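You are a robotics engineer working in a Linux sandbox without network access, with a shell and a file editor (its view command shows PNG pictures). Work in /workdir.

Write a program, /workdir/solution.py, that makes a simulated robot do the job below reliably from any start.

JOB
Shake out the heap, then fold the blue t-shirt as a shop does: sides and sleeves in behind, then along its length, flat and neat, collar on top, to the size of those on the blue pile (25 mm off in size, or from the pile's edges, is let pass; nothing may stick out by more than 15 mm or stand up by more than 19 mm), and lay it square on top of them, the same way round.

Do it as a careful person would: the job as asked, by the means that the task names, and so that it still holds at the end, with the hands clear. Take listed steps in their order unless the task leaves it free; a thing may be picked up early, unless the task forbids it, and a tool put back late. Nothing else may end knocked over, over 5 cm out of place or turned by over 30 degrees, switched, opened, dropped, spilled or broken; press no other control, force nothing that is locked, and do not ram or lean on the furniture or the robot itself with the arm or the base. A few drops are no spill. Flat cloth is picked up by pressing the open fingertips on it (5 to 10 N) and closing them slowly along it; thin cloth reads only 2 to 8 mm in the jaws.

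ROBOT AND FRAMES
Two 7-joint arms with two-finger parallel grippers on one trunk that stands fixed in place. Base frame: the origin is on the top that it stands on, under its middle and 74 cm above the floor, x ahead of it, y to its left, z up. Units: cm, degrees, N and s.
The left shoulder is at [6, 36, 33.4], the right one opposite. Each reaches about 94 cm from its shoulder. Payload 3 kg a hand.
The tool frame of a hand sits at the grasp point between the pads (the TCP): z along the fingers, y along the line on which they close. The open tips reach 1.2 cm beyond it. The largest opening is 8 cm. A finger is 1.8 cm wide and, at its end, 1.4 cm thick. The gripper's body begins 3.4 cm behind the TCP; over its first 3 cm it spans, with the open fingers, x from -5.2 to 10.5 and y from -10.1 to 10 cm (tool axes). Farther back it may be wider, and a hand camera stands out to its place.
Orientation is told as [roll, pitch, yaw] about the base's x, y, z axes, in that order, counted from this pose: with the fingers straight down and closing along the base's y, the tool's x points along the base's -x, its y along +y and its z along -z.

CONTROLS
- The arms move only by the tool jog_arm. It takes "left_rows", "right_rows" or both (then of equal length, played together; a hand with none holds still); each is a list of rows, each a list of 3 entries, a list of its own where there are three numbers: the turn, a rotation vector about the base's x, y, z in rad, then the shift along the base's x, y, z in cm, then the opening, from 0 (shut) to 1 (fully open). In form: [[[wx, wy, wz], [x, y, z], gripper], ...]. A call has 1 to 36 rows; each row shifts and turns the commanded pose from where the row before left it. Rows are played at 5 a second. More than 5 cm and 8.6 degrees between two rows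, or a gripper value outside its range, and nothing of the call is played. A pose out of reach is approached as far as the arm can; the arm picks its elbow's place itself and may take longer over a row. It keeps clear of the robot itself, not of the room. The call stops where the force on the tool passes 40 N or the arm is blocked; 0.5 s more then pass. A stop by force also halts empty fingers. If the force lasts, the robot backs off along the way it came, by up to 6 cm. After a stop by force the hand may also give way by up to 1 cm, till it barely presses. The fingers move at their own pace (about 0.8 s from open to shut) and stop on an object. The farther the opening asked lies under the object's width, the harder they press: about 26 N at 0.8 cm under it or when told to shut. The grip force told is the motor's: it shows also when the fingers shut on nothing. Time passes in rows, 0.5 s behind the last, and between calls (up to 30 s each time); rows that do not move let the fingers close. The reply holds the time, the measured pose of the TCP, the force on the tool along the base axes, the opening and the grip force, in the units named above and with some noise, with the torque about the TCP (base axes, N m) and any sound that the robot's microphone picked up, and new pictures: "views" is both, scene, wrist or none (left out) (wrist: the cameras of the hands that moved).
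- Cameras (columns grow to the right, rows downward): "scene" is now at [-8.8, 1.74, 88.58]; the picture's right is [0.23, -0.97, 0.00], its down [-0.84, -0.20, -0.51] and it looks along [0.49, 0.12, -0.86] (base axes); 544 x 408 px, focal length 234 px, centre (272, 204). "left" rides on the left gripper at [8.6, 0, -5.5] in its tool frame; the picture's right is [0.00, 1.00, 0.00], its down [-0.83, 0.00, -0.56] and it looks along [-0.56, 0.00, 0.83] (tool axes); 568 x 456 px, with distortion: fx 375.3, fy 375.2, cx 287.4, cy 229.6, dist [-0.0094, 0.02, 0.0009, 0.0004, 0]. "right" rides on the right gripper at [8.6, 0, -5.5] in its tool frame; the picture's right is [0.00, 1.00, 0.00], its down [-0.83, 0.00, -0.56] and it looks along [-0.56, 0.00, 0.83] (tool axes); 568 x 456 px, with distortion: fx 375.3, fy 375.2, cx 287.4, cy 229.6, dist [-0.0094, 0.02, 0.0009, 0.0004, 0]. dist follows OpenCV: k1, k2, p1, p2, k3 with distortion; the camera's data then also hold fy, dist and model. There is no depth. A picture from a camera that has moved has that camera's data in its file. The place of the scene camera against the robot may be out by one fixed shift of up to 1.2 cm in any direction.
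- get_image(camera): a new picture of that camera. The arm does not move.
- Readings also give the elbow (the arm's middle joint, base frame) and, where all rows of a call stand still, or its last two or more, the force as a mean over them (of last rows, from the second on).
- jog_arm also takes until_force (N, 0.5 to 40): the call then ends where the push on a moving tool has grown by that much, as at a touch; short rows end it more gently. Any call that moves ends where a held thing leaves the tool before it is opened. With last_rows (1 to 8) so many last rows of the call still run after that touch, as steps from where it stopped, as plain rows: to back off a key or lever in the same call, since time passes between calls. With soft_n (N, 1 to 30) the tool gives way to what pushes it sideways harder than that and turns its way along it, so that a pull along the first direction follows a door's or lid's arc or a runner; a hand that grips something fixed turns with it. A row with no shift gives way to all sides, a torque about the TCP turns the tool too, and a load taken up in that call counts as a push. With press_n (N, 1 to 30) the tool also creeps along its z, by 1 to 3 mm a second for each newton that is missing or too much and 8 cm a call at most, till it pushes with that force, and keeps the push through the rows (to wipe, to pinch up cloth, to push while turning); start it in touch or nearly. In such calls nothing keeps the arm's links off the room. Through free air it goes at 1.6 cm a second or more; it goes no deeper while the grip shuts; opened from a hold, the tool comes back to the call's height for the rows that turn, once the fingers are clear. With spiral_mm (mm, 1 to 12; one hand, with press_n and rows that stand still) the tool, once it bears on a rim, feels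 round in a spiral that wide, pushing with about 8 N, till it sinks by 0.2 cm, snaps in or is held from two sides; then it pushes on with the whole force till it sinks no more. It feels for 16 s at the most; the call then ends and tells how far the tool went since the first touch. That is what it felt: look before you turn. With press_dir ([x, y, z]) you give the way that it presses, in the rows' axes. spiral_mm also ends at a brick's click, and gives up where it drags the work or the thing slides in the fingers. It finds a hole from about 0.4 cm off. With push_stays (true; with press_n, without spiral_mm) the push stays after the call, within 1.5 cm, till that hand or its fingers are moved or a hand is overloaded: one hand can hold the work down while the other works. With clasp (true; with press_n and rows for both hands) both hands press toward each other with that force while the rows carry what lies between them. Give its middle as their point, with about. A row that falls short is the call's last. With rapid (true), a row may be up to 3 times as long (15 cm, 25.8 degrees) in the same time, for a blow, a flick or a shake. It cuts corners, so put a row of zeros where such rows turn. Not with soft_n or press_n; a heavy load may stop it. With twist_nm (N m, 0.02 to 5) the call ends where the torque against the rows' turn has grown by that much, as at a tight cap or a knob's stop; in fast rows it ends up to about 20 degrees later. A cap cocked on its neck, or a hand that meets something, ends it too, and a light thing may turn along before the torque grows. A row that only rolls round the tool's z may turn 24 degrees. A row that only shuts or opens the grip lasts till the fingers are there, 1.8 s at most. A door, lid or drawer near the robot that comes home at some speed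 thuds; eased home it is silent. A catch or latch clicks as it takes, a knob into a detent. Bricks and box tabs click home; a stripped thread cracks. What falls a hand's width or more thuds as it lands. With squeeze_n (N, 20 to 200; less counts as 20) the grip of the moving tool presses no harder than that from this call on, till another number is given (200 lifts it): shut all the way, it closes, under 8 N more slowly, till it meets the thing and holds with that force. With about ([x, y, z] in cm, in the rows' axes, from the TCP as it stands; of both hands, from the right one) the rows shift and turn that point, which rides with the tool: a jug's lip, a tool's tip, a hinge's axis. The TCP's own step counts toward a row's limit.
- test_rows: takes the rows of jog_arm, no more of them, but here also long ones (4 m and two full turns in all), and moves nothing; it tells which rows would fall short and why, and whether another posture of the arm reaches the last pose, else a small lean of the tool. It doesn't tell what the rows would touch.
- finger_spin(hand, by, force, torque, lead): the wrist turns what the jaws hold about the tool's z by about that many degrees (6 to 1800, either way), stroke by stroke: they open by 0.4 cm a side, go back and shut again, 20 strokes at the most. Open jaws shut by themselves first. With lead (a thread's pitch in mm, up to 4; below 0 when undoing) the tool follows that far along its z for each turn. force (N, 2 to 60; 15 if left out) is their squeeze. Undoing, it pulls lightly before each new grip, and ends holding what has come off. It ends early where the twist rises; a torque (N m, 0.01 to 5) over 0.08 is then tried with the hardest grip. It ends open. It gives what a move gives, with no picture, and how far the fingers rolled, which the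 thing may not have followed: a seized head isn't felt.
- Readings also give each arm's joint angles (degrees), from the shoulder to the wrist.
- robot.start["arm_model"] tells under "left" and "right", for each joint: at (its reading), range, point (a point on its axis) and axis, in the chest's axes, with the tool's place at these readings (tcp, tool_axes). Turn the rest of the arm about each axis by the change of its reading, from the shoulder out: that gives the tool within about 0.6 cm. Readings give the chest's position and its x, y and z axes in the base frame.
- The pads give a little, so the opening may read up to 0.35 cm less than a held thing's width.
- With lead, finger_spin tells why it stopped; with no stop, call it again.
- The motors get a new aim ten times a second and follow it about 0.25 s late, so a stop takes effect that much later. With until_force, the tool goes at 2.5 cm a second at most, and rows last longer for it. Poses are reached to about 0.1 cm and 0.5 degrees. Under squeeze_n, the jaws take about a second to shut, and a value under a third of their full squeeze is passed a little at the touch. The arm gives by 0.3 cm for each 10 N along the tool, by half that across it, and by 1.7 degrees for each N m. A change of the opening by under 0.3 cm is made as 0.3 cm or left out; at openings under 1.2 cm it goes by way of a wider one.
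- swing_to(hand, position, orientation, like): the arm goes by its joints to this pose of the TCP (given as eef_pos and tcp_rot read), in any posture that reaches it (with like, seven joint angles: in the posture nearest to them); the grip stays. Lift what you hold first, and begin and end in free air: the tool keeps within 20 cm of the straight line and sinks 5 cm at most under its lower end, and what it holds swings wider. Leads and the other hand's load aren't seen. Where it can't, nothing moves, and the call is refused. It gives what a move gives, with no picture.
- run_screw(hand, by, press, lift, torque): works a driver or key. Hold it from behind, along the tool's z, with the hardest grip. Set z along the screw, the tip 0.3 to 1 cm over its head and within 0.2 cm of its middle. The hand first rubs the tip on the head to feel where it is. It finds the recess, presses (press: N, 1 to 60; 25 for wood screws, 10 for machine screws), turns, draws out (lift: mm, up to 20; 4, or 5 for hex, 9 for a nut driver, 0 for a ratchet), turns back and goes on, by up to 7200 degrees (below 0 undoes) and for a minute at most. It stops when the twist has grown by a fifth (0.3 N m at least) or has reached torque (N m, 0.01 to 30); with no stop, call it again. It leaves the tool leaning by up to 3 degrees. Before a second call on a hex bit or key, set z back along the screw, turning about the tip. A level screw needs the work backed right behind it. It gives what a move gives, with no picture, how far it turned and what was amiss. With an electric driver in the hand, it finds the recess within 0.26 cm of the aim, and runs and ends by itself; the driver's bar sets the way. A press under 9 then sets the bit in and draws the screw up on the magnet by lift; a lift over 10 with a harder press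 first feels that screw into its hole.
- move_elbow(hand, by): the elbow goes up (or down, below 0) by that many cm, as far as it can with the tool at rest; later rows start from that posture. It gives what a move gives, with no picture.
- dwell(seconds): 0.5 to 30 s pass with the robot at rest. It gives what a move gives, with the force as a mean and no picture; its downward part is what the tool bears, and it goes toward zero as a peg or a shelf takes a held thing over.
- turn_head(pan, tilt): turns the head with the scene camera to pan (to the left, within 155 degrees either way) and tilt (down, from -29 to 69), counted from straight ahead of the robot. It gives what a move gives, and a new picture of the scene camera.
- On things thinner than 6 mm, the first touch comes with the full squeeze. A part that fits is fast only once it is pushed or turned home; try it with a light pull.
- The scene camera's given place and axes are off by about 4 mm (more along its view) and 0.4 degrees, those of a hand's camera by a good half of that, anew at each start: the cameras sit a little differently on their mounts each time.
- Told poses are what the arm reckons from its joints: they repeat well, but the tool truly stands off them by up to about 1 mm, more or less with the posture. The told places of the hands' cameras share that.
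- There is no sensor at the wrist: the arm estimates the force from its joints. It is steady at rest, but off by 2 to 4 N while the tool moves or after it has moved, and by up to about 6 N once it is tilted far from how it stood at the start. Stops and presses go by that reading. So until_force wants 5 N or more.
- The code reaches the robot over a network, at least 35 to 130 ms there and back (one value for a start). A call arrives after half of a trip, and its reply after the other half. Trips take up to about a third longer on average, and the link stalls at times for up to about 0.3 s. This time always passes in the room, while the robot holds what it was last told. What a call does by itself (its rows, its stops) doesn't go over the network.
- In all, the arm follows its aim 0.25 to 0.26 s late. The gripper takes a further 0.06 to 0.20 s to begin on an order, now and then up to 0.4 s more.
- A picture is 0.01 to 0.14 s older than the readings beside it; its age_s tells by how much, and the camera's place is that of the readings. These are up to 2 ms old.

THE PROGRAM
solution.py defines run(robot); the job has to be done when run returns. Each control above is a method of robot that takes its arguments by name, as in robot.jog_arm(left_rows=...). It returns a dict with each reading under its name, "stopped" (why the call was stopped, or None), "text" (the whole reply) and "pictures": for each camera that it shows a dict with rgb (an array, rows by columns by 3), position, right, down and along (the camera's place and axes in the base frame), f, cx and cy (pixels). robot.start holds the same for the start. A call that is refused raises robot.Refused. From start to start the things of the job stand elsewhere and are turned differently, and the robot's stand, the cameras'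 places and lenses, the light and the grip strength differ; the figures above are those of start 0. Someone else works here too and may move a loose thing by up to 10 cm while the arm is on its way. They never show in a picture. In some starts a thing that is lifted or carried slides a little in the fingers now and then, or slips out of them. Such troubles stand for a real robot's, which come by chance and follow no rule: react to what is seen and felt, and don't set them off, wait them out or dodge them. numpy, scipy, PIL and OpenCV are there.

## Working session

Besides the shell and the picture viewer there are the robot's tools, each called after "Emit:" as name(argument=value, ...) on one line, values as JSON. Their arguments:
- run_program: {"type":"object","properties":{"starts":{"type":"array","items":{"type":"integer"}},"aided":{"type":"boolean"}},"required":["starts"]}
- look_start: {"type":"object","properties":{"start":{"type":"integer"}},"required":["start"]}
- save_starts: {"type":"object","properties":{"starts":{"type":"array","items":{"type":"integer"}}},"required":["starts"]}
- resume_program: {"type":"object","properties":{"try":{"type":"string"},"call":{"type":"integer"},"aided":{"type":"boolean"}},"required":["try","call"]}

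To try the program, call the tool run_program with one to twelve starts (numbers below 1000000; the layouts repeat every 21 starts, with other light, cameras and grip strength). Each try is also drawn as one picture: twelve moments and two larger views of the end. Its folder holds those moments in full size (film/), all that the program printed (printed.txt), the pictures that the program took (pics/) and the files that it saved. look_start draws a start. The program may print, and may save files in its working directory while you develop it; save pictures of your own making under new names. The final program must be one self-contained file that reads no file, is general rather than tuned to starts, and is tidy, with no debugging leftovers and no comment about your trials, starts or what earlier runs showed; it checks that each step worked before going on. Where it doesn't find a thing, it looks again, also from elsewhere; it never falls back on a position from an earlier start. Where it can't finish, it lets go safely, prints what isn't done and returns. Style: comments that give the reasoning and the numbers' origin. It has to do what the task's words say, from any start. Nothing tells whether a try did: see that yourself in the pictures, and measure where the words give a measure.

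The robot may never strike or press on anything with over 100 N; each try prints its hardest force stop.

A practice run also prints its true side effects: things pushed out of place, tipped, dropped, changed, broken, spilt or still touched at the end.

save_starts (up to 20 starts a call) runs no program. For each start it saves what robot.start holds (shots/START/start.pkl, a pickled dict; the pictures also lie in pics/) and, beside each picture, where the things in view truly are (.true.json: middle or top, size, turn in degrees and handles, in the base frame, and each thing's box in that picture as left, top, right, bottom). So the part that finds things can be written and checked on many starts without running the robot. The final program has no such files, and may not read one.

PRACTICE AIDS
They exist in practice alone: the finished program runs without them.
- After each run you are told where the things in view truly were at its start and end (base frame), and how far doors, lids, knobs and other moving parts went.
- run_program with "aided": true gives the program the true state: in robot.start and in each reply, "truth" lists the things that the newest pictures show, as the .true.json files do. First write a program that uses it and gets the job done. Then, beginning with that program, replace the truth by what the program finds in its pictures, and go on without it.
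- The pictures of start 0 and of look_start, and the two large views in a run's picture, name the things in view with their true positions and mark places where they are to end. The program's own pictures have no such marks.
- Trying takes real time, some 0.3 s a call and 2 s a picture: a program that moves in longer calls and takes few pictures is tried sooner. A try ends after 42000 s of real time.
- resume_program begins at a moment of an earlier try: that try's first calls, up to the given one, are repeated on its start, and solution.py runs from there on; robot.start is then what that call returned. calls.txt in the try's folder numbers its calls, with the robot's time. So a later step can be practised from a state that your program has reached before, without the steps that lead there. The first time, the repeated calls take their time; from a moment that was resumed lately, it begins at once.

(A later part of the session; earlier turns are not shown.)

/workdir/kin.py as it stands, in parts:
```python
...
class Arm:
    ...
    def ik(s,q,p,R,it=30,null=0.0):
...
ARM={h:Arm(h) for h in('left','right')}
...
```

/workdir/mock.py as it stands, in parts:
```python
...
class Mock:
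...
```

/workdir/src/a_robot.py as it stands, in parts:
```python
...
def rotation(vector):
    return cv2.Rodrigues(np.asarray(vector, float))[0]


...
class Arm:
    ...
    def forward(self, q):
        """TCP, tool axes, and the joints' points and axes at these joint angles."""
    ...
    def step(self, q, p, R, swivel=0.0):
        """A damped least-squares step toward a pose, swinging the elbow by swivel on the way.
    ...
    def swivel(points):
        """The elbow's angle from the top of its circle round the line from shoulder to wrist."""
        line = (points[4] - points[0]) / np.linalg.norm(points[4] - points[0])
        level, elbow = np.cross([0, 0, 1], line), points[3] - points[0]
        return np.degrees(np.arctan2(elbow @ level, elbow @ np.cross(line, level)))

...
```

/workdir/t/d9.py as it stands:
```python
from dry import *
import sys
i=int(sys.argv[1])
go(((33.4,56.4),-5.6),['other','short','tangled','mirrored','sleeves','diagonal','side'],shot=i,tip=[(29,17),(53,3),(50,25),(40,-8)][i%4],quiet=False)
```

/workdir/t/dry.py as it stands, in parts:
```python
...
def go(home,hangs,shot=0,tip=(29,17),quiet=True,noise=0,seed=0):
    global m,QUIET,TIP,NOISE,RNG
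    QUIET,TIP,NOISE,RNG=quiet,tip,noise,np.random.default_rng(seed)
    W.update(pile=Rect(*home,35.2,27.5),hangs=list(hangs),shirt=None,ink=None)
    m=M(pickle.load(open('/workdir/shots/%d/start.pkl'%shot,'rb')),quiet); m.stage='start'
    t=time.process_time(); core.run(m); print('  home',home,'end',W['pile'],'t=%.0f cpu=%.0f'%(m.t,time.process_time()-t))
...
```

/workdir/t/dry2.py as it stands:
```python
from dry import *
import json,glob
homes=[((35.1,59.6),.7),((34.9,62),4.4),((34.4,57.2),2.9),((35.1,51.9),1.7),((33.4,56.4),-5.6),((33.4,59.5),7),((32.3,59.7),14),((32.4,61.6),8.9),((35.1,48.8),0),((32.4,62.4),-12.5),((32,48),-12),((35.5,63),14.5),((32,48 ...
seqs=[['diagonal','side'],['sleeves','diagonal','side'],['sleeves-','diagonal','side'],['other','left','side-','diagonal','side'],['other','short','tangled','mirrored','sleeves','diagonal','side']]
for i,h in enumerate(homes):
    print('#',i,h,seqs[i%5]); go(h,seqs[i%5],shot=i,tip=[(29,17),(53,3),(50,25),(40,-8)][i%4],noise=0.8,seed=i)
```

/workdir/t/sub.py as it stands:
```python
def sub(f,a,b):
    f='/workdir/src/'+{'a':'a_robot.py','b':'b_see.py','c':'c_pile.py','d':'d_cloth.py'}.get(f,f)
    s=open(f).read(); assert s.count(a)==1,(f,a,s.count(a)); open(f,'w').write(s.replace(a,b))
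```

```bash
cd /workdir/t; cat ../kin.py | head -70; cat > d10.py <<'E'
from dry import *
import mock
_j=Mock.jog_arm
def j(s,**k):
    if 112<s.t<114 and 'right_rows' in k:
        a=Arm(s.start,'right'); q=s.q['right'].copy(); q2=q.copy(); p,R=a.forward(q)[:2]
        for w,d,g in k['right_rows']:
            p=p+d; R=rotation(w)@R
            for _ in range(4): q,P,e=a.step(q,p,R)
            q2=mock.ARM['right'].ik(q2,p,R)[0]
            sys.stderr.write('%s %s %s %.0f\n'%(p.round(),q.round(),np.round(q2),a.swivel(P)))
    return _j(s,**k)
Mock.jog_arm=j
i=4
go(((33.4,56.4),-5.6),['other','short','tangled','mirrored','sleeves','diagonal','side'],shot=i,tip=[(29,17),(53,3),(50,25),(40,-8)][i%4],quiet=True)
E
python3 d10.py >/dev/null
```

```text
import numpy as np, pickle
from scipy.spatial.transform import Rotation as Rot
R0=np.diag([-1.,1.,-1.])
def rpy(r,p,y): return Rot.from_euler('xyz',[r,p,y],degrees=True).as_matrix()@R0
def to_rpy(R): return Rot.from_matrix(R@R0.T).as_euler('xyz',degrees=True)
S=pickle.load(open('/workdir/shots/0/start.pkl','rb'))
def rod(a,t):
    K=np.array([[0,-a[2],a[1]],[a[2],0,-a[0]],[-a[1],a[0],0]]); return np.eye(3)+np.sin(t)*K+(1-np.cos(t))*K@K
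class Arm:
    def __init__(s,h):
        m=S['arm_model'][h]; s.h=h
        s.at=np.array(m['at']); s.rng=np.array(m['range']); s.pt=np.array(m['point'])+[0,0,33.4]
        s.ax=np.array(m['axis']); s.ax/=np.linalg.norm(s.ax,axis=1)[:,None]
        s.tcp=np.array(m['tcp'])+[0,0,33.4]; s.R=np.array(m['tool_axes']).T
    def fk(s,q):
        R=np.eye(3); t=np.zeros(3); P=[];A=[]
        for i in range(7):
            p=R@s.pt[i]+t; a=R@s.ax[i]; P.append(p);A.append(a)
            Q=rod(a,np.radians(q[i]-s.at[i])); R=Q@R; t=Q@(t-p)+p
        return R@s.tcp+t,R@s.R,np.array(P),np.array(A)
    def ik(s,q,p,R,it=30,null=0.0):
        q=np.array(q,float)
        for _ in range(it):
            x,Q,P,A=s.fk(q)
            e=np.r_[(p-x)/100,Rot.from_matrix(R@Q.T).as_rotvec()*0.3]
            if np.linalg.norm(e)<1e-4 and not null: break
            J=np.vstack([np.cross(A,(x-P)/100).T,A.T*0.3])
            Ji=J.T@np.linalg.inv(J@J.T+1e-4*np.eye(6))
            d=Ji@e
            if null: d+=(np.eye(7)-Ji@J)@(np.radians(np.array([0,0,0,120,0,60,0])-q))*null
            d*=min(1,0.2/np.abs(d).max())
            q=np.clip(q+np.degrees(d),s.rng[:,0],s.rng[:,1])
        x,Q,P,A=s.fk(q)
        return q,np.linalg.norm(p-x),np.degrees(Rot.from_matrix(R@Q.T).magnitude()),P
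    def go(s,q,p,R,null=0.0):
        x,Q,_,_=s.fk(q); p=np.array(p,float); w=Rot.from_matrix(R@Q.T).as_rotvec()
        n=int(max(np.linalg.norm(p-x)/4,np.linalg.norm(w)/0.12))+1
        for k in range(1,n+1):
            q,e,er,P=s.ik(q,x+(p-x)*k/n,Rot.from_rotvec(w*k/n).as_matrix()@Q,it=8 if k<n else 40,null=null)
        return q,e,er,P
ARM={h:Arm(h) for h in('left','right')}
if __name__=='__main__':
    np.set_printoptions(precision=1,suppress=True,linewidth=200)
    a=ARM['left']; print(a.fk([12.9, -39.5, 14.7, 116.1, -21.1, 49.2, 35.0])[0])
    for null in (0,0.05):
        q=a.at
        for p,o in [([45,55,45],(0,34,0)),([48,12,40],(0,34,0)),([45,10,20],(0,0,0)),([45,10,4.6],(0,0,0)),([45,10,40],(0,0,0)),([45,15,75],(0,-60,0))]:
            q,e,er,P=a.go(q,p,rpy(*o),null); print(q,round(e,2),P[3])
        b=ARM['right']; q=b.at
        for p,o in [([48,0,45],(0,34,0)),([45,-30,45],(0,0,0)),([37.86,-32.37,44.91],(8.8,-23.9,30.3))]:
            q,e,er,P=b.go(q,p,rpy(*o),null); print(q,round(e,2),P[3])[29. -9.  7.] [-15.  13.  58. 159. -15.  23.  25.] [-16.  13.  58. 159. -16.  23.  25.] -11
[ 31. -11.  13.] [-28.  -7.  75. 157.  27.  34. -17.] [-73.  14. 112. 160. -12.  33.  12.] 2
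[ 33. -13.  19.] [-16. -27.  57. 157.  39.  53. -36.] [-87.  29. 120. 158. -23.  46.  10.] 23
[ 35. -14.  25.] [-14. -32.  46. 153.  36.  64. -46.] [-92.  40. 124. 154. -25.  58.   4.] 25
[ 37. -16.  31.] [-14. -34.  38. 147.  33.  73. -54.] [-94.  47. 126. 148. -25.  68.  -4.] 24
[ 39. -18.  37.] [-15. -34.  32. 140.  30.  80. -61.] [-94.  51. 128. 141. -24.  77. -12.] 22
[ 41. -20.  42.] [-16. -31.  26. 131.  27.  88. -68.] [-92.  53. 128. 132. -22.  85. -19.] 18
[ 43. -21.  48.] [-16. -27.  22. 121.  26.  95. -74.] [-89.  54. 129. 121. -21.  93. -26.] 15
[ 45. -23.  54.] [-16. -22.  18. 109.  25. 103. -80.] [-84.  53. 128. 110. -20. 100. -34.] 10
[ 47. -25.  60.] [-16. -15.  16.  95.  25. 111. -84.] [-79.  51. 126.  95. -19. 108. -41.] 6
```

```bash
cd /workdir/t; python3 - <<'E'
from sub import sub
sub('a','''        before a joint's limit or a low elbow."""''','''        before a joint's limit, a low elbow, or a twisted upper arm that stands nearly upright,
        from where the shoulder may spin round."""''')
sub('a',"(60 - abs(self.swivel(points))) / 5)","(60 - abs(self.swivel(points))) / 5, (40 + abs(q[1]) - abs(q[2])) / 5)")
E
cd ..; ./mk; cd t; (for i in 9 4 1 6 2 3; do python3 d9.py $i 2>&1 | grep -E "WALL|SHORT|GAP|Q6|Taking|Attempt|home|swing" | cut -c1-200 | head -20; done) ; python3 dry2.py 2>&1 | grep -vE "^   push|The shirt lies" | cut -c1-200 | head -60
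```

```text
   swing right [ 38 -13   0 132   1  85 -43]
    t=122 right [ 47. -32.  60.] q [ 24 -16 -24  95  15 111 -84] min x 3 min y -41 q4 115 WALL 
   swing right [ -1 -14  -4  94  19 113 -89]
   swing left [ 33 -17   0 136  -1  85 -47]
   swing right [  2 -21   0 112   0  94 -87]
   swing left [  8 -18   0 126   1  82 -23]
   swing right [-14  -8  11 137   1  61 -94]
   swing left [  31   14    3  113    7   64 -150]
  home ((33.4, 56.4), -5.6) end Rect(33.4 56.4 a=-5.6 35.2x27.5) t=333 cpu=5
   swing right [ 38 -13   0 132   1  85 -43]
   swing right [ -1 -14  -4  94  19 113 -89]
   swing left [ 33 -17   0 136  -1  85 -47]
   swing right [  2 -21   0 112   0  94 -87]
   swing left [  8 -18   0 126   1  82 -23]
   swing right [-14  -8  11 137   1  61 -93]
   swing left [  31   14    3  113    7   64 -150]
  home ((33.4, 56.4), -5.6) end Rect(33.4 56.4 a=-5.6 35.2x27.5) t=333 cpu=5
   swing right [ 38 -13   0 132   1  85 -43]
    t=122 right [ 47. -32.  60.] q [ 24 -16 -24  95  15 111 -84] min x 3 min y -41 q4 115 WALL 
   swing right [ -1 -14  -4  94  19 113 -89]
   swing left [ 33 -17   0 137  -1  85 -47]
   swing right [  2 -21   0 112   0  94 -88]
   swing left [  8 -18   0 126   1  82 -23]
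   swing right [-14  -8  11 137   1  61 -94]
   swing left [  31   14    3  113    7   64 -150]
  home ((33.4, 56.4), -5.6) end Rect(33.4 56.4 a=-5.6 35.2x27.5) t=333 cpu=5
   swing right [ 38 -13   0 132   1  85 -43]
    t=56 right [ 47. -32.  60.] q [ 24 -16 -24  95  15 111 -84] min x 3 min y -41 q4 115 WALL 
   swing right [ -1 -14  -4  94  19 113 -89]
   swing left [ 38 -13   0 132   1  85 -43]
   swing left [ 20 -16   0 107   2  93 -70]
   swing right [  2 -21   0 112   0  94 -87]
   swing left [  8 -18   0 126   1  82 -23]
   swing right [-14  -8  11 137   1  61 -93]
   swing left [  31   14    3  113    7   64 -149]
  home ((33.4, 56.4), -5.6) end Rect(33.4 56.4 a=-5.6 35.2x27.5) t=336 cpu=6
   swing right [ 38 -13   0 132   1  85 -43]
    t=56 right [ 47. -33.  60.] q [ 24 -16 -24  95  15 111 -84] min x 3 min y -41 q4 115 WALL 
   swing right [ -1 -14  -4  94  19 113 -89]
   swing left [ 33 -17   0 136  -1  85 -47]
   swing right [  2 -21   0 112   0  94 -87]
   swing left [  8 -18   0 126   1  82 -23]
   swing right [-14  -8  11 137   1  61 -93]
   swing left [  31   14    3  113    7   64 -150]
  home ((33.4, 56.4), -5.6) end Rect(33.4 56.4 a=-5.6 35.2x27.5) t=334 cpu=6
   swing left [ 33 -17   0 137  -1  85 -47]
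   swing right [  2 -21   0 112   0  94 -87]
   swing left [  8 -18   0 126   1  82 -23]
   swing right [-14  -8  11 137   1  61 -93]
   swing left [  30   14    3  113    7   64 -150]
  home ((33.4, 56.4), -5.6) end Rect(33.4 56.4 a=-5.6 35.2x27.5) t=330 cpu=5
# 0 ((35.1, 59.6), 0.7) ['diagonal', 'side']
  home ((35.1, 59.6), 0.7) end Rect(34.5 59.2 a=0.1 35.2x27.5) t=222 cpu=4
# 1 ((34.9, 62), 4.4) ['sleeves', 'diagonal', 'side']
  home ((34.9, 62), 4.4) end Rect(35.5 62.0 a=3.9 35.2x27.5) t=244 cpu=4
# 2 ((34.4, 57.2), 2.9) ['sleeves-', 'diagonal', 'side']
  home ((34.4, 57.2), 2.9) end Rect(34.3 57.6 a=1.4 35.2x27.5) t=244 cpu=4
# 3 ((35.1, 51.9), 1.7) ['other', 'left', 'side-', 'diagonal', 'side']
  home ((35.1, 51.9), 1.7) end Rect(35.8 52.3 a=1.1 35.2x27.5) t=275 cpu=4
# 4 ((33.4, 56.4), -5.6) ['other', 'short', 'tangled', 'mirrored', 'sleeves', 'diagonal', 'side']
push    t=345 left [32. 36. 17.] q [ 29 -28 -12 174 -54  57 -40] min x -3 min y 30 q4 174 SHORT 0.4 
  home ((33.4, 56.4), -5.6) end Rect(32.9 56.7 a=-5.9 35.2x27.5) t=355 cpu=5
# 5 ((33.4, 59.5), 7) ['diagonal', 'side']
  home ((33.4, 59.5), 7) end Rect(32.0 59.5 a=4.0 35.2x27.5) t=223 cpu=4
# 6 ((32.3, 59.7), 14) ['sleeves', 'diagonal', 'side']
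  home ((32.3, 59.7), 14) end Rect(33.3 60.7 a=18.4 35.2x27.4) t=244 cpu=4
# 7 ((32.4, 61.6), 8.9) ['sleeves-', 'diagonal', 'side']
  home ((32.4, 61.6), 8.9) end Rect(33.0 60.5 a=7.8 35.2x27.5) t=241 cpu=4
# 8 ((35.1, 48.8), 0) ['other', 'left', 'side-', 'diagonal', 'side']
  home ((35.1, 48.8), 0) end Rect(34.5 48.6 a=0.9 34.8x27.2) t=288 cpu=5
# 9 ((32.4, 62.4), -12.5) ['other', 'short', 'tangled', 'mirrored', 'sleeves', 'diagonal', 'side']
hold_up    t=122 right [ 47. -32.  60.] q [ 24 -16 -24  95  15 111 -84] min x 3 min y -41 q4 115 WALL 
  home ((32.4, 62.4), -12.5) end Rect(32.6 61.9 a=-9.4 35.2x27.5) t=337 cpu=6
# 10 ((32, 48), -12) ['diagonal', 'side']
draw_onto_pile    t=170 left [46. 33.  8.] q [  -1   13    8  145  -24   39 -151] min x 14 min y 7 q4 145 GAP 0.9 7 1 
draw_onto_pile    t=170 right [21. 32.  8.] q [ 59  44  19 102 -32  23 -82] min x 6 min y -31 q4 156 GAP 0.9 7 1 
draw_onto_pile    t=173 left [46. 34. 20.] q [  -2   -5   10  145  -15   56 -161] min x 11 min y 31 q4 146 GAP 0.5 7 1 
draw_onto_pile    t=173 right [21. 33. 20.] q [ 54  33  26 101 -25  35 -87] min x 17 min y -15 q4 102 GAP 0.5 7 1 
  home ((32, 48), -12) end Rect(31.1 48.2 a=-16.4 35.2x27.5) t=226 cpu=4
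# 11 ((35.5, 63), 14.5) ['sleeves', 'diagonal', 'side']
  home ((35.5, 63), 14.5) end Rect(35.5 63.5 a=14.0 35.2x27.5) t=242 cpu=4
# 12 ((32, 48), 14) ['sleeves-', 'diagonal', 'side']
  home ((32, 48), 14) end Rect(33.3 48.7 a=16.3 35.2x27.4) t=242 cpu=4
```

```bash
cd /workdir; ./mk src/shim.py; cd t; python3 -c "
from dry_s import *
go(((35.1,51.9),1.7),['diagonal','side'])" 2>&1 | cut -c1-220 | tail -50; cd ..; rm -rf src_018; cp -r src src_018
```

```text
  2 t=3 find_pile Rect(35.1 51.9 a=1.7 35.2x27.5) 
  7 t=14 pinch  [('right', array([31.5, 15.7,  1.4]), 0.4, 0.0)]
 12 t=28 pinch  [('left', array([46.9, -0.9,  1.3]), 0.4, 0.0)]
 14 t=36 widen 76.9 
 16 t=39 hold_up ('diagonal', np.float64(43.0)) ('', array([ 2,  8, 16, 40, 43, 42, 41, 37, 31, 22]), 'ink 0.000', 'span 73.9')
 20 t=50 pinch  [('right', array([20.1,  8.5,  1.2]), 0.4, 0.0)]
 22 t=56 widen 58.0 
 24 t=60 hold_up ('side, front', np.float64(44.5)) ('', array([40, 41, 43, 46, 47, 49, 52, 67, 64, 54]), 'ink 0.040', 'span 54.6')
 27 t=69 fold_line {'left': array([43.3, 22.8]), 'right': array([ 38.5, -34.8])} 
 30 t=74 pinch  [('left', array([43.3, 20.8,  1.2]), 0.4, 0.0), ('right', array([ 38.5, -33.1,   1.6]), 0.4, 0.0)]
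 32 t=80 widen 63.599999999999994 
 37 t=91 see_strip (Rect(39.9 -24.7 a=89.6 34.3x26.5), array([ 2.4, -0.1])) ('top_z None', None)
 41 t=99 pinch  [('left', array([28.4, -7.4,  1.4]), 0.4, 0.0), ('right', array([51.6, -7.6,  1.6]), 0.4, 0.0)]
 49 t=113 see_packet Rect(40.1 -25.4 a=90.0 33.2x26.8) top_z None
 50 t=115 see_pile  (Rect(35.1 51.9 a=1.7 35.2x27.5), [])
   push -90 -> Rect(45.0 24.0 a=18.0 35.2x27.5)
 56 t=130 see_pile  (Rect(45.0 24.0 a=18.2 35.2x27.5), [])
   push 90 -> Rect(35.7 34.9 a=88.0 35.2x27.5)
 62 t=144 see_pile  (Rect(35.7 34.9 a=88.0 35.2x27.5), [])
   push 180 -> Rect(39.7 17.9 a=90.0 35.2x27.5)
 68 t=156 see_pile  (Rect(39.6 17.8 a=90.0 35.2x27.5), [])
 69 t=158 see_packet Rect(40.1 -25.4 a=90.0 33.2x26.8) top_z None
 74 t=167 pinch  [('left', array([ 51.9, -10.9,   1.7]), 0.4, 0.0), ('right', array([ 28.4, -10.9,   1.7]), 0.4, 0.0)]
 82 t=180 check_stack  ('top_z None', None)
   push 0 -> Rect(45.1 59.9 a=88.0 35.2x27.5)
 88 t=196 see_pile  (Rect(45.1 59.9 a=88.0 35.2x27.5), [])
   push 180 -> Rect(35.6 44.9 a=1.7 35.2x27.5)
 94 t=212 see_pile  (Rect(35.6 44.9 a=1.7 35.2x27.5), [])
   push 90 -> Rect(35.1 51.9 a=1.7 35.2x27.5)
100 t=223 see_pile  (Rect(35.1 51.9 a=1.7 35.2x27.5), [])
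102 t=225 return_pile  ('top_z None', None)
The shirt lies folded on the pile.
  home ((35.1, 51.9), 1.7) end Rect(35.1 51.9 a=1.7 35.2x27.5) t=225 cpu=4
```

Emit:
run_program(starts=[0,1,2,3,4,5,6,7,8,9,10,11], aided=true)

```text
start 0: the program ran to its end; ended at 421 s after 164 calls; force stops 1, the hardest at 43 N; side effects: shirt board was pushed out of place; picture: runs/018_start0/film.png
truly, at the start (base frame, cm): blue t-shirt middle [43.8, 10.8, 4.4], its own corners (two of the hem, then the upper outer ends) [[42.9, 20.2, 0.4], [45.6, 9.8, 0.2], [31.2, 18.9, 1.2], [49.7, 17.7, 0.1]], the middle of its top edge [40.6, -0.1, 0.5], 12% lying open
truly, at the end (base frame, cm): blue t-shirt middle [36.2, 8.4, 2.4], its own corners (two of the hem, then the upper outer ends) [[29.8, 17.0, 0.1], [13.1, 21.8, 0.2], [35.0, -2.6, 0.1], [42.9, -2.8, 1.8]], the middle of its top edge [41.1, -2.1, 4.1], 19% lying open; folded blue t-shirt middle [36.1, 34.6, 3.7], turned 119.0 degrees; folded blue t-shirt middle [32.6, 35.3, 1.7], turned 113.0 degrees
olde', [34.5, 59.8, 1.7], 89.0)])
 56 t=179 see_pile  (Rect(44.6 24.2 a=18.8 35.2x27.5), [('folde', [44.8, 24.6, 3.7], 110.0), ('folde', [44.8, 24.5, 1.7], 107.0)])
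 62 t=194 see_pile  (Rect(32.4 37.5 a=76.8 35.2x27.5), [('folde', [32.9, 38.1, 3.7], 168.0), ('folde', [33.5, 37.7, 1.7], 165.0)])
 68 t=208 see_pile  (Rect(33.6 21.0 a=87.7 35.2x27.5), [('folde', [33.9, 21.4, 3.7], 179.0), ('folde', [34.0, 20.9, 1.7], 176.0)])
 69 t=211 see_packet Rect(41.5 -19.6 a=94.0 31.2x26.8) top_z 5.5
 74 t=229 pinch  [('left', array([52.4, -5.4,  2.1]), 0.81, 8.5), ('right', array([28.8, -7. ,  2. ]), 0.78, 12.1)]
Attempt 1 failed: stopped in row 4 (left hand): the arm was blocked (arm near the other arm); the commanded pose is now the measured one
 88 t=272 see_pile  (Rect(33.6 21.0 a=87.5 35.2x27.5), [('folde', [33.9, 21.4, 3.7], 179.0), ('folde', [34.0, 20.9, 1.7], 176.0)])
 94 t=291 see_pile  (Rect(44.2 59.5 a=92.2 35.2x27.5), [('folde', [44.5, 59.8, 3.7], -177.0), ('folde', [45.1, 59.4, 1.7], -180.0)])
A push went wrong: stopped in row 2 (left hand): the force on the tool passed its limit at 43 N (the readings are from after the stop); the commanded pose is now the measured one
106 t=318 see_pile  (Rect(35.7 35.0 a=26.9 35.2x27.5), [])
A push went wrong: something lies where the fingers should go down
115 t=334 see_pile  (Rect(35.4 35.0 a=27.1 35.2x27.5), [('folde', [36.1, 34.6, 3.7], 119.0), ('folde', [32.7, 35.3, 1.7], 113.0)])
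A push went wrong: something lies where the fingers should go down
124 t=350 see_pile  (Rect(35.4 34.8 a=27.9 35.2x27.5), [('folde', [36.1, 34.6, 3.7], 119.0), ('folde', [32.7, 35.3, 1.7], 113.0)])
A push went wrong: something lies where the fingers should go down
133 t=366 see_pile  (Rect(35.4 34.8 a=27.7 35.2x27.5), [('folde', [36.1, 34.6, 3.7], 119.0), ('folde', [32.7, 35.3, 1.7], 113.0)])
A push went wrong: something lies where the fingers should go down
142 t=382 see_pile  (Rect(35.4 34.7 a=28.6 35.2x27.5), [('folde', [36.1, 34.6, 3.7], 119.0), ('folde', [32.7, 35.3, 1.7], 113.0)])
A push went wrong: something lies where the fingers should go down
151 t=400 see_pile  (Rect(35.4 35.0 a=27.1 35.2x27.5), [('folde', [36.1, 34.6, 3.7], 119.0), ('folde', [32.6, 35.3, 1.7], 113.0)])
A push went wrong: something lies where the fingers should go down
160 t=416 see_pile  (Rect(35.4 34.8 a=27.7 35.2x27.5), [('folde', [36.1, 34.6, 3.7], 119.0), ('folde', [32.6, 35.3, 1.7], 113.0)])
Attempt 2 failed: the pile could not be brought to its place
CAP

start 1: the program ran to its end; ended at 428 s after 122 calls; force stops 0; side effects: shirt board was pushed out of place; open day tee is still touched; picture: runs/018_start1/film.png
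truly, at the start (base frame, cm): blue t-shirt middle [39.2, 9.2, 4.4], its own corners (two of the hem, then the upper outer ends) [[40.1, -0.2, 0.4], [37.4, 10.2, 0.2], [51.8, 1.1, 1.2], [33.3, 2.3, 0.1]], the middle of its top edge [42.4, 20.1, 0.5], 12% lying open
truly, at the end (base frame, cm): blue t-shirt middle [40.8, -16.3, 1.5], its own corners (two of the hem, then the upper outer ends) [[45.9, -18.0, 0.1], [32.6, -13.6, 0.1], [41.7, -22.3, 0.4], [40.2, -24.1, 1.0]], the middle of its top edge [35.2, -33.0, 0.2], 24% lying open; folded blue t-shirt middle [34.6, 20.7, 3.7], turned -179.0 degrees; folded blue t-shirt middle [35.0, 20.1, 1.7], turned 178.0 degrees; shirt board middle [35.2, 23.1, 0.4], turned 175.0 degrees
 35 t=155 pinch  [('left', array([39.2, -0.1,  1.2]), 0.5, 2.8)]
 37 t=164 widen 71.78999999999999 
 39 t=167 hold_up ('sleeves', np.float64(46.5)) ({'left': (2, 5.3), 'right': (3, 0.8)}, array([ 4, 46, 44, 46, 45, 47, 46, 47, 10,  5]), 'ink 0.000', 'span 69.0')
 43 t=184 pinch  [('left', array([33.8, 19.8,  1.5]), 0.36, 0.4)]
 45 t=193 widen 77.02 
 47 t=197 hold_up ('diagonal', np.float64(44.0)) ({'left': (1, 1.3), 'right': (3, 1.0)}, array([ 3, 11, 20, 43, 43, 41, 39, 34, 19,  4]), 'ink 0.004', 'span 74.1')
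 51 t=216 pinch  [('right', array([24.5, 11.9,  1.5]), 0.65, 8.5)]
 53 t=224 widen 56.16 
 55 t=228 hold_up ('side, back', np.float64(40.5)) ({'left': (1, 1.3), 'right': (2, 1.7)}, array([ 0, 39, 39, 41, 44, 46, 48, 62, 48, 50]), 'ink 0.000', 'span 54.3')
 60 t=251 pinch  [('left', array([31.4, 23.5,  1.5]), 0.44, 0.2)]
 62 t=260 widen 76.74 
 64 t=263 hold_up ('diagonal', np.float64(45.0)) ({'left': (0, 1.6), 'right': (2, 1.8)}, array([ 4, 12, 21, 45, 45, 44, 43, 42, 33, 24]), 'ink 0.000', 'span 73.8')
 68 t=277 pinch  [('right', array([21.1, 13.7,  1.4]), 0.44, 4.5)]
 70 t=284 widen 56.870000000000005 
 72 t=288 hold_up ('side, front', np.float64(44.5)) ({'left': (0, 1.6), 'right': (3, 1.6)}, array([17, 44, 44, 45, 46, 48, 53, 64, 52, 53]), 'ink 0.025', 'span 54.8')
 75 t=299 fold_line {'left': array([48.8, 20.5]), 'right': array([ 42.8, -36.2])} 
 78 t=306 pinch  [('left', array([49. , 18.5,  1.5]), 0.38, 6.8), ('right', array([ 42.9, -34.7,   1.5]), 0.34, 5.6)]
 80 t=312 widen 63.56 
FLAW the shirt is not as wide as the pile
FLAW a corner sticks out at the side
FLAW the print is not in the middle
 85 t=326 see_strip (Rect(41.0 -23.4 a=91.4 34.3x25.3), array([1.3, 3.2])) ('top_z 3.0', None)
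 89 t=341 pinch  [('left', array([29.7, -6.6,  1.7]), 0.67, 8.6), ('right', array([51.8, -6. ,  1.9]), 0.53, 9.3)]
 96 t=357 see_packet Rect(41.4 -20.1 a=94.1 30.9x26.6) top_z 5.6
 97 t=359 see_pile  (Rect(34.6 62.1 a=4.5 35.2x27.5), [('folde', [34.9, 62.1, 3.7], 95.0), ('folde', [34.5, 61.2, 1.7], 93.0)])
103 t=377 see_pile  (Rect(45.2 24.7 a=19.0 35.2x27.5), [('folde', [45.3, 24.7, 3.7], 110.0), ('folde', [45.4, 24.5, 1.7], 107.0)])
109 t=392 see_pile  (Rect(32.9 39.1 a=74.5 35.2x27.5), [('folde', [33.0, 39.2, 3.7], 165.0), ('folde', [33.9, 38.8, 1.7], 163.0)])
115 t=407 see_pile  (Rect(34.4 20.8 a=90.0 35.2x27.5), [('folde', [34.6, 20.7, 3.7], -179.0), ('folde', [35.0, 20.1, 1.7], 178.0)])
116 t=409 see_packet Rect(41.5 -20.2 a=95.2 30.8x26.9) top_z 5.6
CAP

start 2: the program ran to its end; ended at 421 s after 175 calls; force stops 1, the hardest at 42 N; side effects: shirt board was pushed out of place; shirt pile was pushed out of place; picture: runs/018_start2/film.png
truly, at the start (base frame, cm): blue t-shirt middle [43.8, 10.8, 4.4], its own corners (two of the hem, then the upper outer ends) [[42.9, 20.2, 0.4], [45.6, 9.8, 0.2], [31.2, 18.9, 1.2], [49.7, 17.7, 0.1]], the middle of its top edge [40.6, -0.1, 0.5], 12% lying open
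truly, at the end (base frame, cm): blue t-shirt middle [35.8, 10.0, 2.7], its own corners (two of the hem, then the upper outer ends) [[27.4, 18.0, 0.1], [13.4, 26.3, 0.2], [34.4, 6.6, 0.1], [38.6, 3.5, 8.5]], the middle of its top edge [39.4, -0.1, 3.8], 20% lying open; folded blue t-shirt middle [36.1, 35.9, 3.7], turned 118.0 degrees; folded blue t-shirt middle [32.7, 36.4, 1.7], turned 115.0 degrees; shirt board middle [36.4, 39.3, 0.4], turned 129.0 degrees
 a=75.7 35.3x27.6), [('folde', [32.8, 39.0, 3.7], 166.0), ('folde', [33.5, 38.7, 1.7], 164.0)])
 68 t=197 see_pile  (Rect(34.4 21.7 a=89.8 35.3x27.6), [('folde', [34.7, 21.7, 3.7], -179.0), ('folde', [35.1, 21.1, 1.7], 178.0)])
 69 t=198 see_packet Rect(41.5 -19.3 a=93.2 30.3x26.8) top_z 5.0
 74 t=215 pinch  [('left', array([52.7, -5.7,  2.1]), 0.75, 9.6), ('right', array([29.1, -7. ,  2.1]), 0.84, 21.1)]
Attempt 1 failed: stopped in row 5 (left hand): the arm was blocked (arm near the other arm); the commanded pose is now the measured one
 89 t=260 see_pile  (Rect(34.4 21.7 a=90.0 35.3x27.6), [('folde', [34.7, 21.8, 3.7], -179.0), ('folde', [35.1, 21.1, 1.7], 178.0)])
 95 t=278 see_pile  (Rect(43.6 59.9 a=90.7 35.3x27.6), [('folde', [43.8, 60.0, 3.7], -178.0), ('folde', [44.2, 59.3, 1.7], 179.0)])
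A push went wrong: stopped in row 35 (left hand): the force on the tool passed its limit at 42 N (the readings are from after the stop); the commanded pose is now the measured one
105 t=304 see_pile  (Rect(35.6 36.9 a=27.7 35.3x27.6), [])
A push went wrong: something lies where the fingers should go down
114 t=320 see_pile  (Rect(35.4 36.6 a=28.1 35.3x27.6), [('folde', [36.1, 35.9, 3.7], 118.0), ('folde', [32.7, 36.4, 1.7], 115.0)])
A push went wrong: something lies where the fingers should go down
123 t=335 see_pile  (Rect(35.4 36.5 a=28.5 35.3x27.6), [('folde', [36.1, 35.9, 3.7], 118.0), ('folde', [32.7, 36.4, 1.7], 115.0)])
A push went wrong: something lies where the fingers should go down
132 t=351 see_pile  (Rect(35.4 36.5 a=28.1 35.3x27.6), [('folde', [36.1, 35.9, 3.7], 118.0), ('folde', [32.7, 36.4, 1.7], 115.0)])
A push went wrong: something lies where the fingers should go down
141 t=366 see_pile  (Rect(35.3 36.6 a=27.9 35.3x27.6), [('folde', [36.1, 35.9, 3.7], 118.0), ('folde', [32.7, 36.4, 1.7], 115.0)])
A push went wrong: something lies where the fingers should go down
150 t=382 see_pile  (Rect(35.4 36.5 a=28.1 35.3x27.6), [('folde', [36.1, 35.9, 3.7], 118.0), ('folde', [32.7, 36.4, 1.7], 115.0)])
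A push went wrong: something lies where the fingers should go down
159 t=397 see_pile  (Rect(35.4 36.6 a=27.9 35.3x27.6), [('folde', [36.1, 35.9, 3.7], 118.0), ('folde', [32.7, 36.4, 1.7], 115.0)])
Attempt 2 failed: the pile could not be brought to its place
A push went wrong: something lies where the fingers should go down
173 t=418 see_pile  (Rect(35.6 35.4 a=26.6 35.3x27.6), [('folde', [36.1, 35.9, 3.7], 118.0), ('folde', [32.7, 36.4, 1.7], 115.0)])
CAP

start 3: the program ran to its end; ended at 426 s after 122 calls; force stops 0; side effects: open day tee is still touched; picture: runs/018_start3/film.png
truly, at the start (base frame, cm): blue t-shirt middle [43.8, 10.8, 4.4], its own corners (two of the hem, then the upper outer ends) [[42.9, 20.2, 0.4], [45.6, 9.8, 0.2], [31.2, 18.9, 1.2], [49.7, 17.7, 0.1]], the middle of its top edge [40.6, -0.1, 0.5], 12% lying open
truly, at the end (base frame, cm): blue t-shirt middle [44.0, 4.0, 3.6], its own corners (two of the hem, then the upper outer ends) [[52.3, 17.4, 0.2], [48.8, 33.2, 18.3], [21.2, 10.3, 0.4], [48.4, -14.7, 6.2]], the middle of its top edge [34.8, -20.9, 0.2], 43% lying open; folded blue t-shirt middle [35.3, 51.8, 3.7], turned 92.0 degrees; folded blue t-shirt middle [34.7, 51.3, 1.7], turned 89.0 degrees; shirt board middle [35.4, 51.6, 0.4], turned 91.0 degrees
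([20, 34, 42, 40, 42, 43, 55, 59, 50, 39]), 'ink 0.045', 'span 65.9')
 41 t=135 pinch  [('left', array([47. ,  9.2,  1.2]), 0.44, -1.1)]
 43 t=145 widen 76.88 
 45 t=148 hold_up ('diagonal', np.float64(44.5)) ({'left': (1, 7.3), 'right': (3, 19.4)}, array([ 8, 24, 33, 35, 43, 42, 37, 33, 29, 15]), 'ink 0.013', 'span 74.0')
 49 t=168 pinch  [('right', array([28.3, 14.9,  1.6]), 0.55, 8.6)]
Taking hold again: the right hand has no cloth
 56 t=195 pinch  [('right', array([ 51.1, -15.8,   1.6]), 0.67, 10.3)]
 58 t=204 widen 76.89 
 60 t=207 hold_up ('diagonal', np.float64(37.0)) ({'left': (1, 7.9), 'right': (3, 18.8)}, array([ 6, 15, 25, 34, 32, 33, 32, 28, 23, 17]), 'ink 0.011', 'span 74.0')
 64 t=225 pinch  [('left', array([28.5,  7.2,  1.4]), 0.44, -0.3)]
 66 t=233 widen 64.03999999999999 
 68 t=236 hold_up ('other', np.float64(41.5)) ({'left': (0, 9.0), 'right': (3, 19.6)}, array([16, 41, 37, 34, 29, 24, 18, 19, 21, 16]), 'ink 0.000', 'span 61.2')
 73 t=256 pinch  [('right', array([ 44.5, -20.9,   1.5]), 0.7, 10.8)]
 75 t=263 widen 64.84 
 77 t=266 hold_up ('other', np.float64(46.5)) ({'left': (0, 8.9), 'right': (3, 1.6)}, array([13, 46, 45, 45, 42, 37, 31, 33, 35, 22]), 'ink 0.015', 'span 62.1')
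 82 t=287 pinch  [('left', array([32.2, 16.7,  1.5]), 0.48, -0.8)]
 84 t=296 widen 76.66 
 86 t=300 hold_up ('other', np.float64(28.5)) ({'left': (1, 8.8), 'right': (3, 1.6)}, array([ 5, 13, 19, 22, 21, 25, 27, 21, 15,  8]), 'ink 0.002', 'span 73.9')
 90 t=315 pinch  [('right', array([ 28.8, -15.1,   1.8]), 0.48, 14.6)]
 92 t=321 widen 64.0 
 94 t=324 hold_up ('sleeves', np.float64(46.0)) ({'left': (1, 8.2), 'right': (2, 5.4)}, array([19, 47, 46, 45, 42, 48, 52, 49, 44, 36]), 'ink 0.000', 'span 61.1')
 98 t=342 pinch  [('left', array([29.5, 20.7,  1.5]), 0.33, 0.7)]
100 t=350 widen 76.65 
102 t=354 hold_up ('diagonal', np.float64(45.5)) ({'left': (0, 8.2), 'right': (2, 5.4)}, array([ 6, 15, 21, 27, 45, 43, 42, 38, 29, 11]), 'ink 0.000', 'span 73.8')
106 t=372 pinch  [('right', array([22.5,  6.1,  1.5]), 0.67, 11.5)]
108 t=379 widen 63.14 
110 t=383 hold_up ('sleeves', np.float64(55.5)) ({'left': (0, 12.0), 'right': (3, 1.7)}, array([27, 55, 54, 51, 52, 58, 56, 52, 44, 33]), 'ink 0.017', 'span 60.3')
114 t=395 pinch  [('left', array([40.1, 14.8,  1.4]), 0.41, 3.8)]
116 t=404 widen 75.72999999999999 
118 t=408 hold_up ('diagonal', np.float64(49.0)) ({'left': (1, 7.5), 'right': (3, 1.7)}, array([ 5, 14, 22, 47, 49, 48, 47, 46, 36, 22]), 'ink 0.050', 'span 72.8')
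CAP

start 4: the program crashed; ended at 156 s after 51 calls; force stops 0; side effects: none; picture: runs/018_start4/film.png
truly, at the start (base frame, cm): blue t-shirt middle [43.8, 10.8, 4.4], its own corners (two of the hem, then the upper outer ends) [[42.9, 20.2, 0.4], [45.6, 9.8, 0.2], [31.2, 18.9, 1.2], [49.7, 17.7, 0.1]], the middle of its top edge [40.6, -0.1, 0.5], 12% lying open
truly, at the end (base frame, cm): blue t-shirt middle [41.7, -17.4, 1.7], its own corners (two of the hem, then the upper outer ends) [[45.7, -20.4, 0.2], [30.1, -13.4, 0.2], [47.3, -19.1, 1.5], [37.3, -25.6, 0.7]], the middle of its top edge [35.3, -34.1, 0.2], 26% lying open; folded blue t-shirt middle [33.0, 56.6, 3.7], turned 84.0 degrees; folded blue t-shirt middle [32.5, 56.8, 1.7], turned 82.0 degrees; shirt board middle [33.1, 56.4, 0.4], turned 83.0 degrees; yellow lens cloth middle [22.0, 113.2, 2.2], its own corners [[25.4, 105.1, 0.1], [26.3, 112.4, 1.8], [20.4, 126.5, 0.1], [25.1, 114.8, 2.8]], 18% lying open
 18, 43, 43, 43, 42, 41, 35, 30]), 'ink 0.000', 'span 70.1')
 20 t=70 pinch  [('right', array([18.5, 11.5,  1.5]), 0.44, 10.0)]
 22 t=78 widen 57.06 
 24 t=83 hold_up ('side, front', np.float64(41.5)) ({'left': (0, 2.2), 'right': (3, 2.4)}, array([25, 37, 40, 43, 45, 44, 48, 51, 51, 51]), 'ink 0.029', 'span 54.8')
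 28 t=95 fold_line {'left': array([46. , 22.5]), 'right': array([ 41.5, -33.5])} 
 31 t=103 pinch  [('left', array([46. , 20.4,  1.5]), 0.28, 8.4), ('right', array([ 41.5, -31.9,   1.5]), 0.32, 7.8)]
 33 t=109 widen 63.370000000000005 
FLAW a corner sticks out at the side
 38 t=122 see_strip (Rect(42.0 -24.4 a=91.3 33.8x26.8), array([1.3, 0.9])) ('top_z 3.1', None)
 42 t=135 pinch  [('left', array([29.9, -7.8,  1.6]), 0.72, 3.3), ('right', array([53.4, -7.2,  1.7]), 0.36, 5.0)]
 49 t=150 see_packet Rect(42.1 -20.5 a=82.9 31.2x25.0) top_z 5.5
 50 t=154 see_pile  (Rect(33.2 56.2 a=-6.6 34.7x27.3), [('folde', [33.0, 56.6, 3.7], 84.0), ('folde', [32.5, 56.8, 1.7], 82.0)])
Traceback (most recent call last):
  File "solution.py", line 1139, in run
    try: _run(robot)
         ~~~~^^^^^^^
  File "solution.py", line 1058, in run
    fold_and_stack(bot)
    ~~~~~~~~~~~~~~^^^^^
  File "solution.py", line 1045, in fold_and_stack
    fetch_pile(bot, see_packet(bot, top))
    ~~~~~~~~~~^^^^^^^^^^^^^^^^^^^^^^^^^^^
  File "solution.py", line 1111, in g
    r = f(b, *a, **k)
  File "solution.py", line 631, in fetch_pile
    steer(bot, next_push, PILE_TOP)
    ~~~~~^^^^^^^^^^^^^^^^^^^^^^^^^^
  File "solution.py", line 599, in steer
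    push(bot, *order)
    ~~~~^^^^^^^^^^^^^
  File "solution.py", line 1111, in g
    r = f(b, *a, **k)
  File "solution.py", line 581, in push
    bot.move(left=hand(0, 2.5, 17), ease=False, **FAST)
    ~~~~~~~~^^^^^^^^^^^^^^^^^^^^^^^^^^^^^^^^^^^^^^^^^^^
  File "solution.py", line 357, in move
    stopped = self.call('jog_arm', views=views if done or touch else 'none', **rows, **options)['stopped']
              ~~~~~~~~~^^^^^^^^^^^^^^^^^^^^^^^^^^^^^^^^^^^^^^^^^^^^^^^^^^^^^^^^^^^^^^^^^^^^^^^^
  File "solution.py", line 1094, in _logged
    if 'own_corners' in t: log('   truth', t['own_corners'], t['neck'], t['lies_open'], t['top_z'])
                                                             ~^^^^^^^^
KeyError: 'neck'

start 5: the program crashed; ended at 153 s after 52 calls; force stops 1, the hardest at 53 N; side effects: none; picture: runs/018_start5/film.png
truly, at the start (base frame, cm): blue t-shirt middle [43.8, 10.8, 4.4], its own corners (two of the hem, then the upper outer ends) [[42.9, 20.2, 0.4], [45.6, 9.8, 0.2], [31.2, 18.9, 1.2], [49.7, 17.7, 0.1]], the middle of its top edge [40.6, -0.1, 0.5], 12% lying open
truly, at the end (base frame, cm): blue t-shirt middle [40.9, -17.3, 1.6], its own corners (two of the hem, then the upper outer ends) [[44.2, -20.9, 0.2], [29.0, -13.9, 0.2], [45.3, -20.6, 1.8], [39.0, -25.4, 1.0]], the middle of its top edge [35.6, -34.6, 0.2], 26% lying open; folded blue t-shirt middle [32.9, 58.9, 3.7], turned 86.0 degrees; folded blue t-shirt middle [32.4, 59.1, 1.7], turned 83.0 degrees; shirt board middle [33.0, 58.7, 0.4], turned 84.0 degrees; yellow lens cloth middle [22.0, 113.2, 2.2], its own corners [[25.4, 105.1, 0.1], [26.3, 112.4, 1.8], [20.4, 126.5, 0.1], [25.1, 114.8, 2.8]], 18% lying open
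 17, 42, 41, 41, 40, 38, 33, 32]), 'ink 0.000', 'span 72.5')
 20 t=72 pinch  [('right', array([18.3, 11.5,  1.4]), 0.43, 7.7)]
 22 t=79 widen 57.870000000000005 
 24 t=83 hold_up ('side, front', np.float64(41.0)) ({'left': (0, 2.4), 'right': (3, 1.6)}, array([37, 39, 40, 42, 46, 47, 60, 59, 51, 51]), 'ink 0.033', 'span 54.8')
 28 t=94 fold_line {'left': array([47. , 23.5]), 'right': array([ 41. , -32.5])} 
 32 t=101 pinch  [('left', array([47.2, 21.4,  1.6]), 0.31, 0.6), ('right', array([ 41.1, -30.9,   1.6]), 0.34, 0.9)]
 34 t=107 widen 63.45 
FLAW a corner sticks out at the side
 39 t=119 see_strip (Rect(41.2 -25.1 a=91.5 34.5x27.0), array([2.7, 1.3])) ('top_z 2.9', None)
 43 t=133 pinch  [('left', array([29. , -8.3,  1.7]), 0.62, 10.3), ('right', array([52.7, -7.5,  1.7]), 0.47, 7.2)]
 50 t=148 see_packet Rect(41.4 -20.1 a=83.3 31.7x25.5) top_z 5.7
 51 t=150 see_pile  (Rect(33.2 59.1 a=-5.4 35.4x27.5), [('folde', [32.9, 58.9, 3.7], 86.0), ('folde', [32.4, 59.1, 1.7], 83.0)])
Traceback (most recent call last):
  File "solution.py", line 1139, in run
    try: _run(robot)
         ~~~~^^^^^^^
  File "solution.py", line 1058, in run
    fold_and_stack(bot)
    ~~~~~~~~~~~~~~^^^^^
  File "solution.py", line 1045, in fold_and_stack
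    fetch_pile(bot, see_packet(bot, top))
    ~~~~~~~~~~^^^^^^^^^^^^^^^^^^^^^^^^^^^
  File "solution.py", line 1111, in g
    r = f(b, *a, **k)
  File "solution.py", line 631, in fetch_pile
    steer(bot, next_push, PILE_TOP)
    ~~~~~^^^^^^^^^^^^^^^^^^^^^^^^^^
  File "solution.py", line 599, in steer
    push(bot, *order)
    ~~~~^^^^^^^^^^^^^
  File "solution.py", line 1111, in g
    r = f(b, *a, **k)
  File "solution.py", line 581, in push
    bot.move(left=hand(0, 2.5, 17), ease=False, **FAST)
    ~~~~~~~~^^^^^^^^^^^^^^^^^^^^^^^^^^^^^^^^^^^^^^^^^^^
  File "solution.py", line 357, in move
    stopped = self.call('jog_arm', views=views if done or touch else 'none', **rows, **options)['stopped']
              ~~~~~~~~~^^^^^^^^^^^^^^^^^^^^^^^^^^^^^^^^^^^^^^^^^^^^^^^^^^^^^^^^^^^^^^^^^^^^^^^^
  File "solution.py", line 1094, in _logged
    if 'own_corners' in t: log('   truth', t['own_corners'], t['neck'], t['lies_open'], t['top_z'])
                                                             ~^^^^^^^^
KeyError: 'neck'

start 6: the program crashed; ended at 200 s after 58 calls; force stops 0; side effects: none; picture: runs/018_start6/film.png
truly, at the start (base frame, cm): blue t-shirt middle [39.2, 9.2, 4.4], its own corners (two of the hem, then the upper outer ends) [[40.1, -0.2, 0.4], [37.4, 10.2, 0.2], [51.8, 1.1, 1.2], [33.3, 2.3, 0.1]], the middle of its top edge [42.4, 20.1, 0.5], 12% lying open
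truly, at the end (base frame, cm): blue t-shirt middle [41.4, -16.4, 1.7], its own corners (two of the hem, then the upper outer ends) [[42.3, -20.0, 0.1], [30.1, -12.7, 0.1], [38.8, -21.5, 1.1], [39.3, -25.7, 0.1]], the middle of its top edge [35.9, -32.1, 0.2], 24% lying open; folded blue t-shirt middle [33.2, 59.8, 3.7], turned 98.0 degrees; folded blue t-shirt middle [32.9, 58.6, 1.7], turned 95.0 degrees; shirt board middle [33.4, 59.6, 0.4], turned 96.0 degrees; yellow lens cloth middle [22.0, 113.2, 2.2], its own corners [[25.4, 105.1, 0.1], [26.3, 112.4, 1.8], [20.4, 126.5, 0.1], [25.1, 114.8, 2.8]], 18% lying open
10]), 'ink 0.000', 'span 74.0')
 28 t=107 pinch  [('right', array([21.3, 15.8,  1.5]), 0.65, 7.5)]
 30 t=115 widen 55.57 
 32 t=119 hold_up ('side, front', np.float64(38.0)) ({'left': (0, 1.9), 'right': (3, 2.0)}, array([ 0, 34, 36, 39, 40, 41, 42, 69, 47, 45]), 'ink 0.036', 'span 53.7')
 35 t=130 fold_line {'left': array([48.5, 20.8]), 'right': array([ 42.8, -34.2])} 
 38 t=137 pinch  [('left', array([48.6, 18.7,  1.5]), 0.38, 7.5), ('right', array([ 42.9, -32.6,   1.5]), 0.3, 8.1)]
 40 t=144 widen 63.65 
FLAW the shirt is not as wide as the pile
FLAW a corner sticks out at the side
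 45 t=158 see_strip (Rect(41.3 -24.3 a=91.5 34.5x24.8), array([2.4, 1.4])) ('top_z 2.7', None)
 49 t=174 pinch  [('left', array([30.1, -7.5,  1.8]), 0.8, 8.1), ('right', array([51.8, -6.7,  1.9]), 0.72, 8.6)]
 56 t=194 see_packet Rect(41.8 -19.6 a=90.0 30.3x26.0) top_z 5.8
 57 t=198 see_pile  (Rect(33.3 59.2 a=6.7 35.4x27.7), [('folde', [33.2, 59.8, 3.7], 98.0), ('folde', [32.9, 58.6, 1.7], 95.0)])
Traceback (most recent call last):
  File "solution.py", line 1139, in run
    try: _run(robot)
         ~~~~^^^^^^^
  File "solution.py", line 1058, in run
    fold_and_stack(bot)
    ~~~~~~~~~~~~~~^^^^^
  File "solution.py", line 1045, in fold_and_stack
    fetch_pile(bot, see_packet(bot, top))
    ~~~~~~~~~~^^^^^^^^^^^^^^^^^^^^^^^^^^^
  File "solution.py", line 1111, in g
    r = f(b, *a, **k)
  File "solution.py", line 631, in fetch_pile
    steer(bot, next_push, PILE_TOP)
    ~~~~~^^^^^^^^^^^^^^^^^^^^^^^^^^
  File "solution.py", line 599, in steer
    push(bot, *order)
    ~~~~^^^^^^^^^^^^^
  File "solution.py", line 1111, in g
    r = f(b, *a, **k)
  File "solution.py", line 581, in push
    bot.move(left=hand(0, 2.5, 17), ease=False, **FAST)
    ~~~~~~~~^^^^^^^^^^^^^^^^^^^^^^^^^^^^^^^^^^^^^^^^^^^
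  File "solution.py", line 357, in move
    stopped = self.call('jog_arm', views=views if done or touch else 'none', **rows, **options)['stopped']
              ~~~~~~~~~^^^^^^^^^^^^^^^^^^^^^^^^^^^^^^^^^^^^^^^^^^^^^^^^^^^^^^^^^^^^^^^^^^^^^^^^
  File "solution.py", line 1094, in _logged
    if 'own_corners' in t: log('   truth', t['own_corners'], t['neck'], t['lies_open'], t['top_z'])
                                                             ~^^^^^^^^
KeyError: 'neck'

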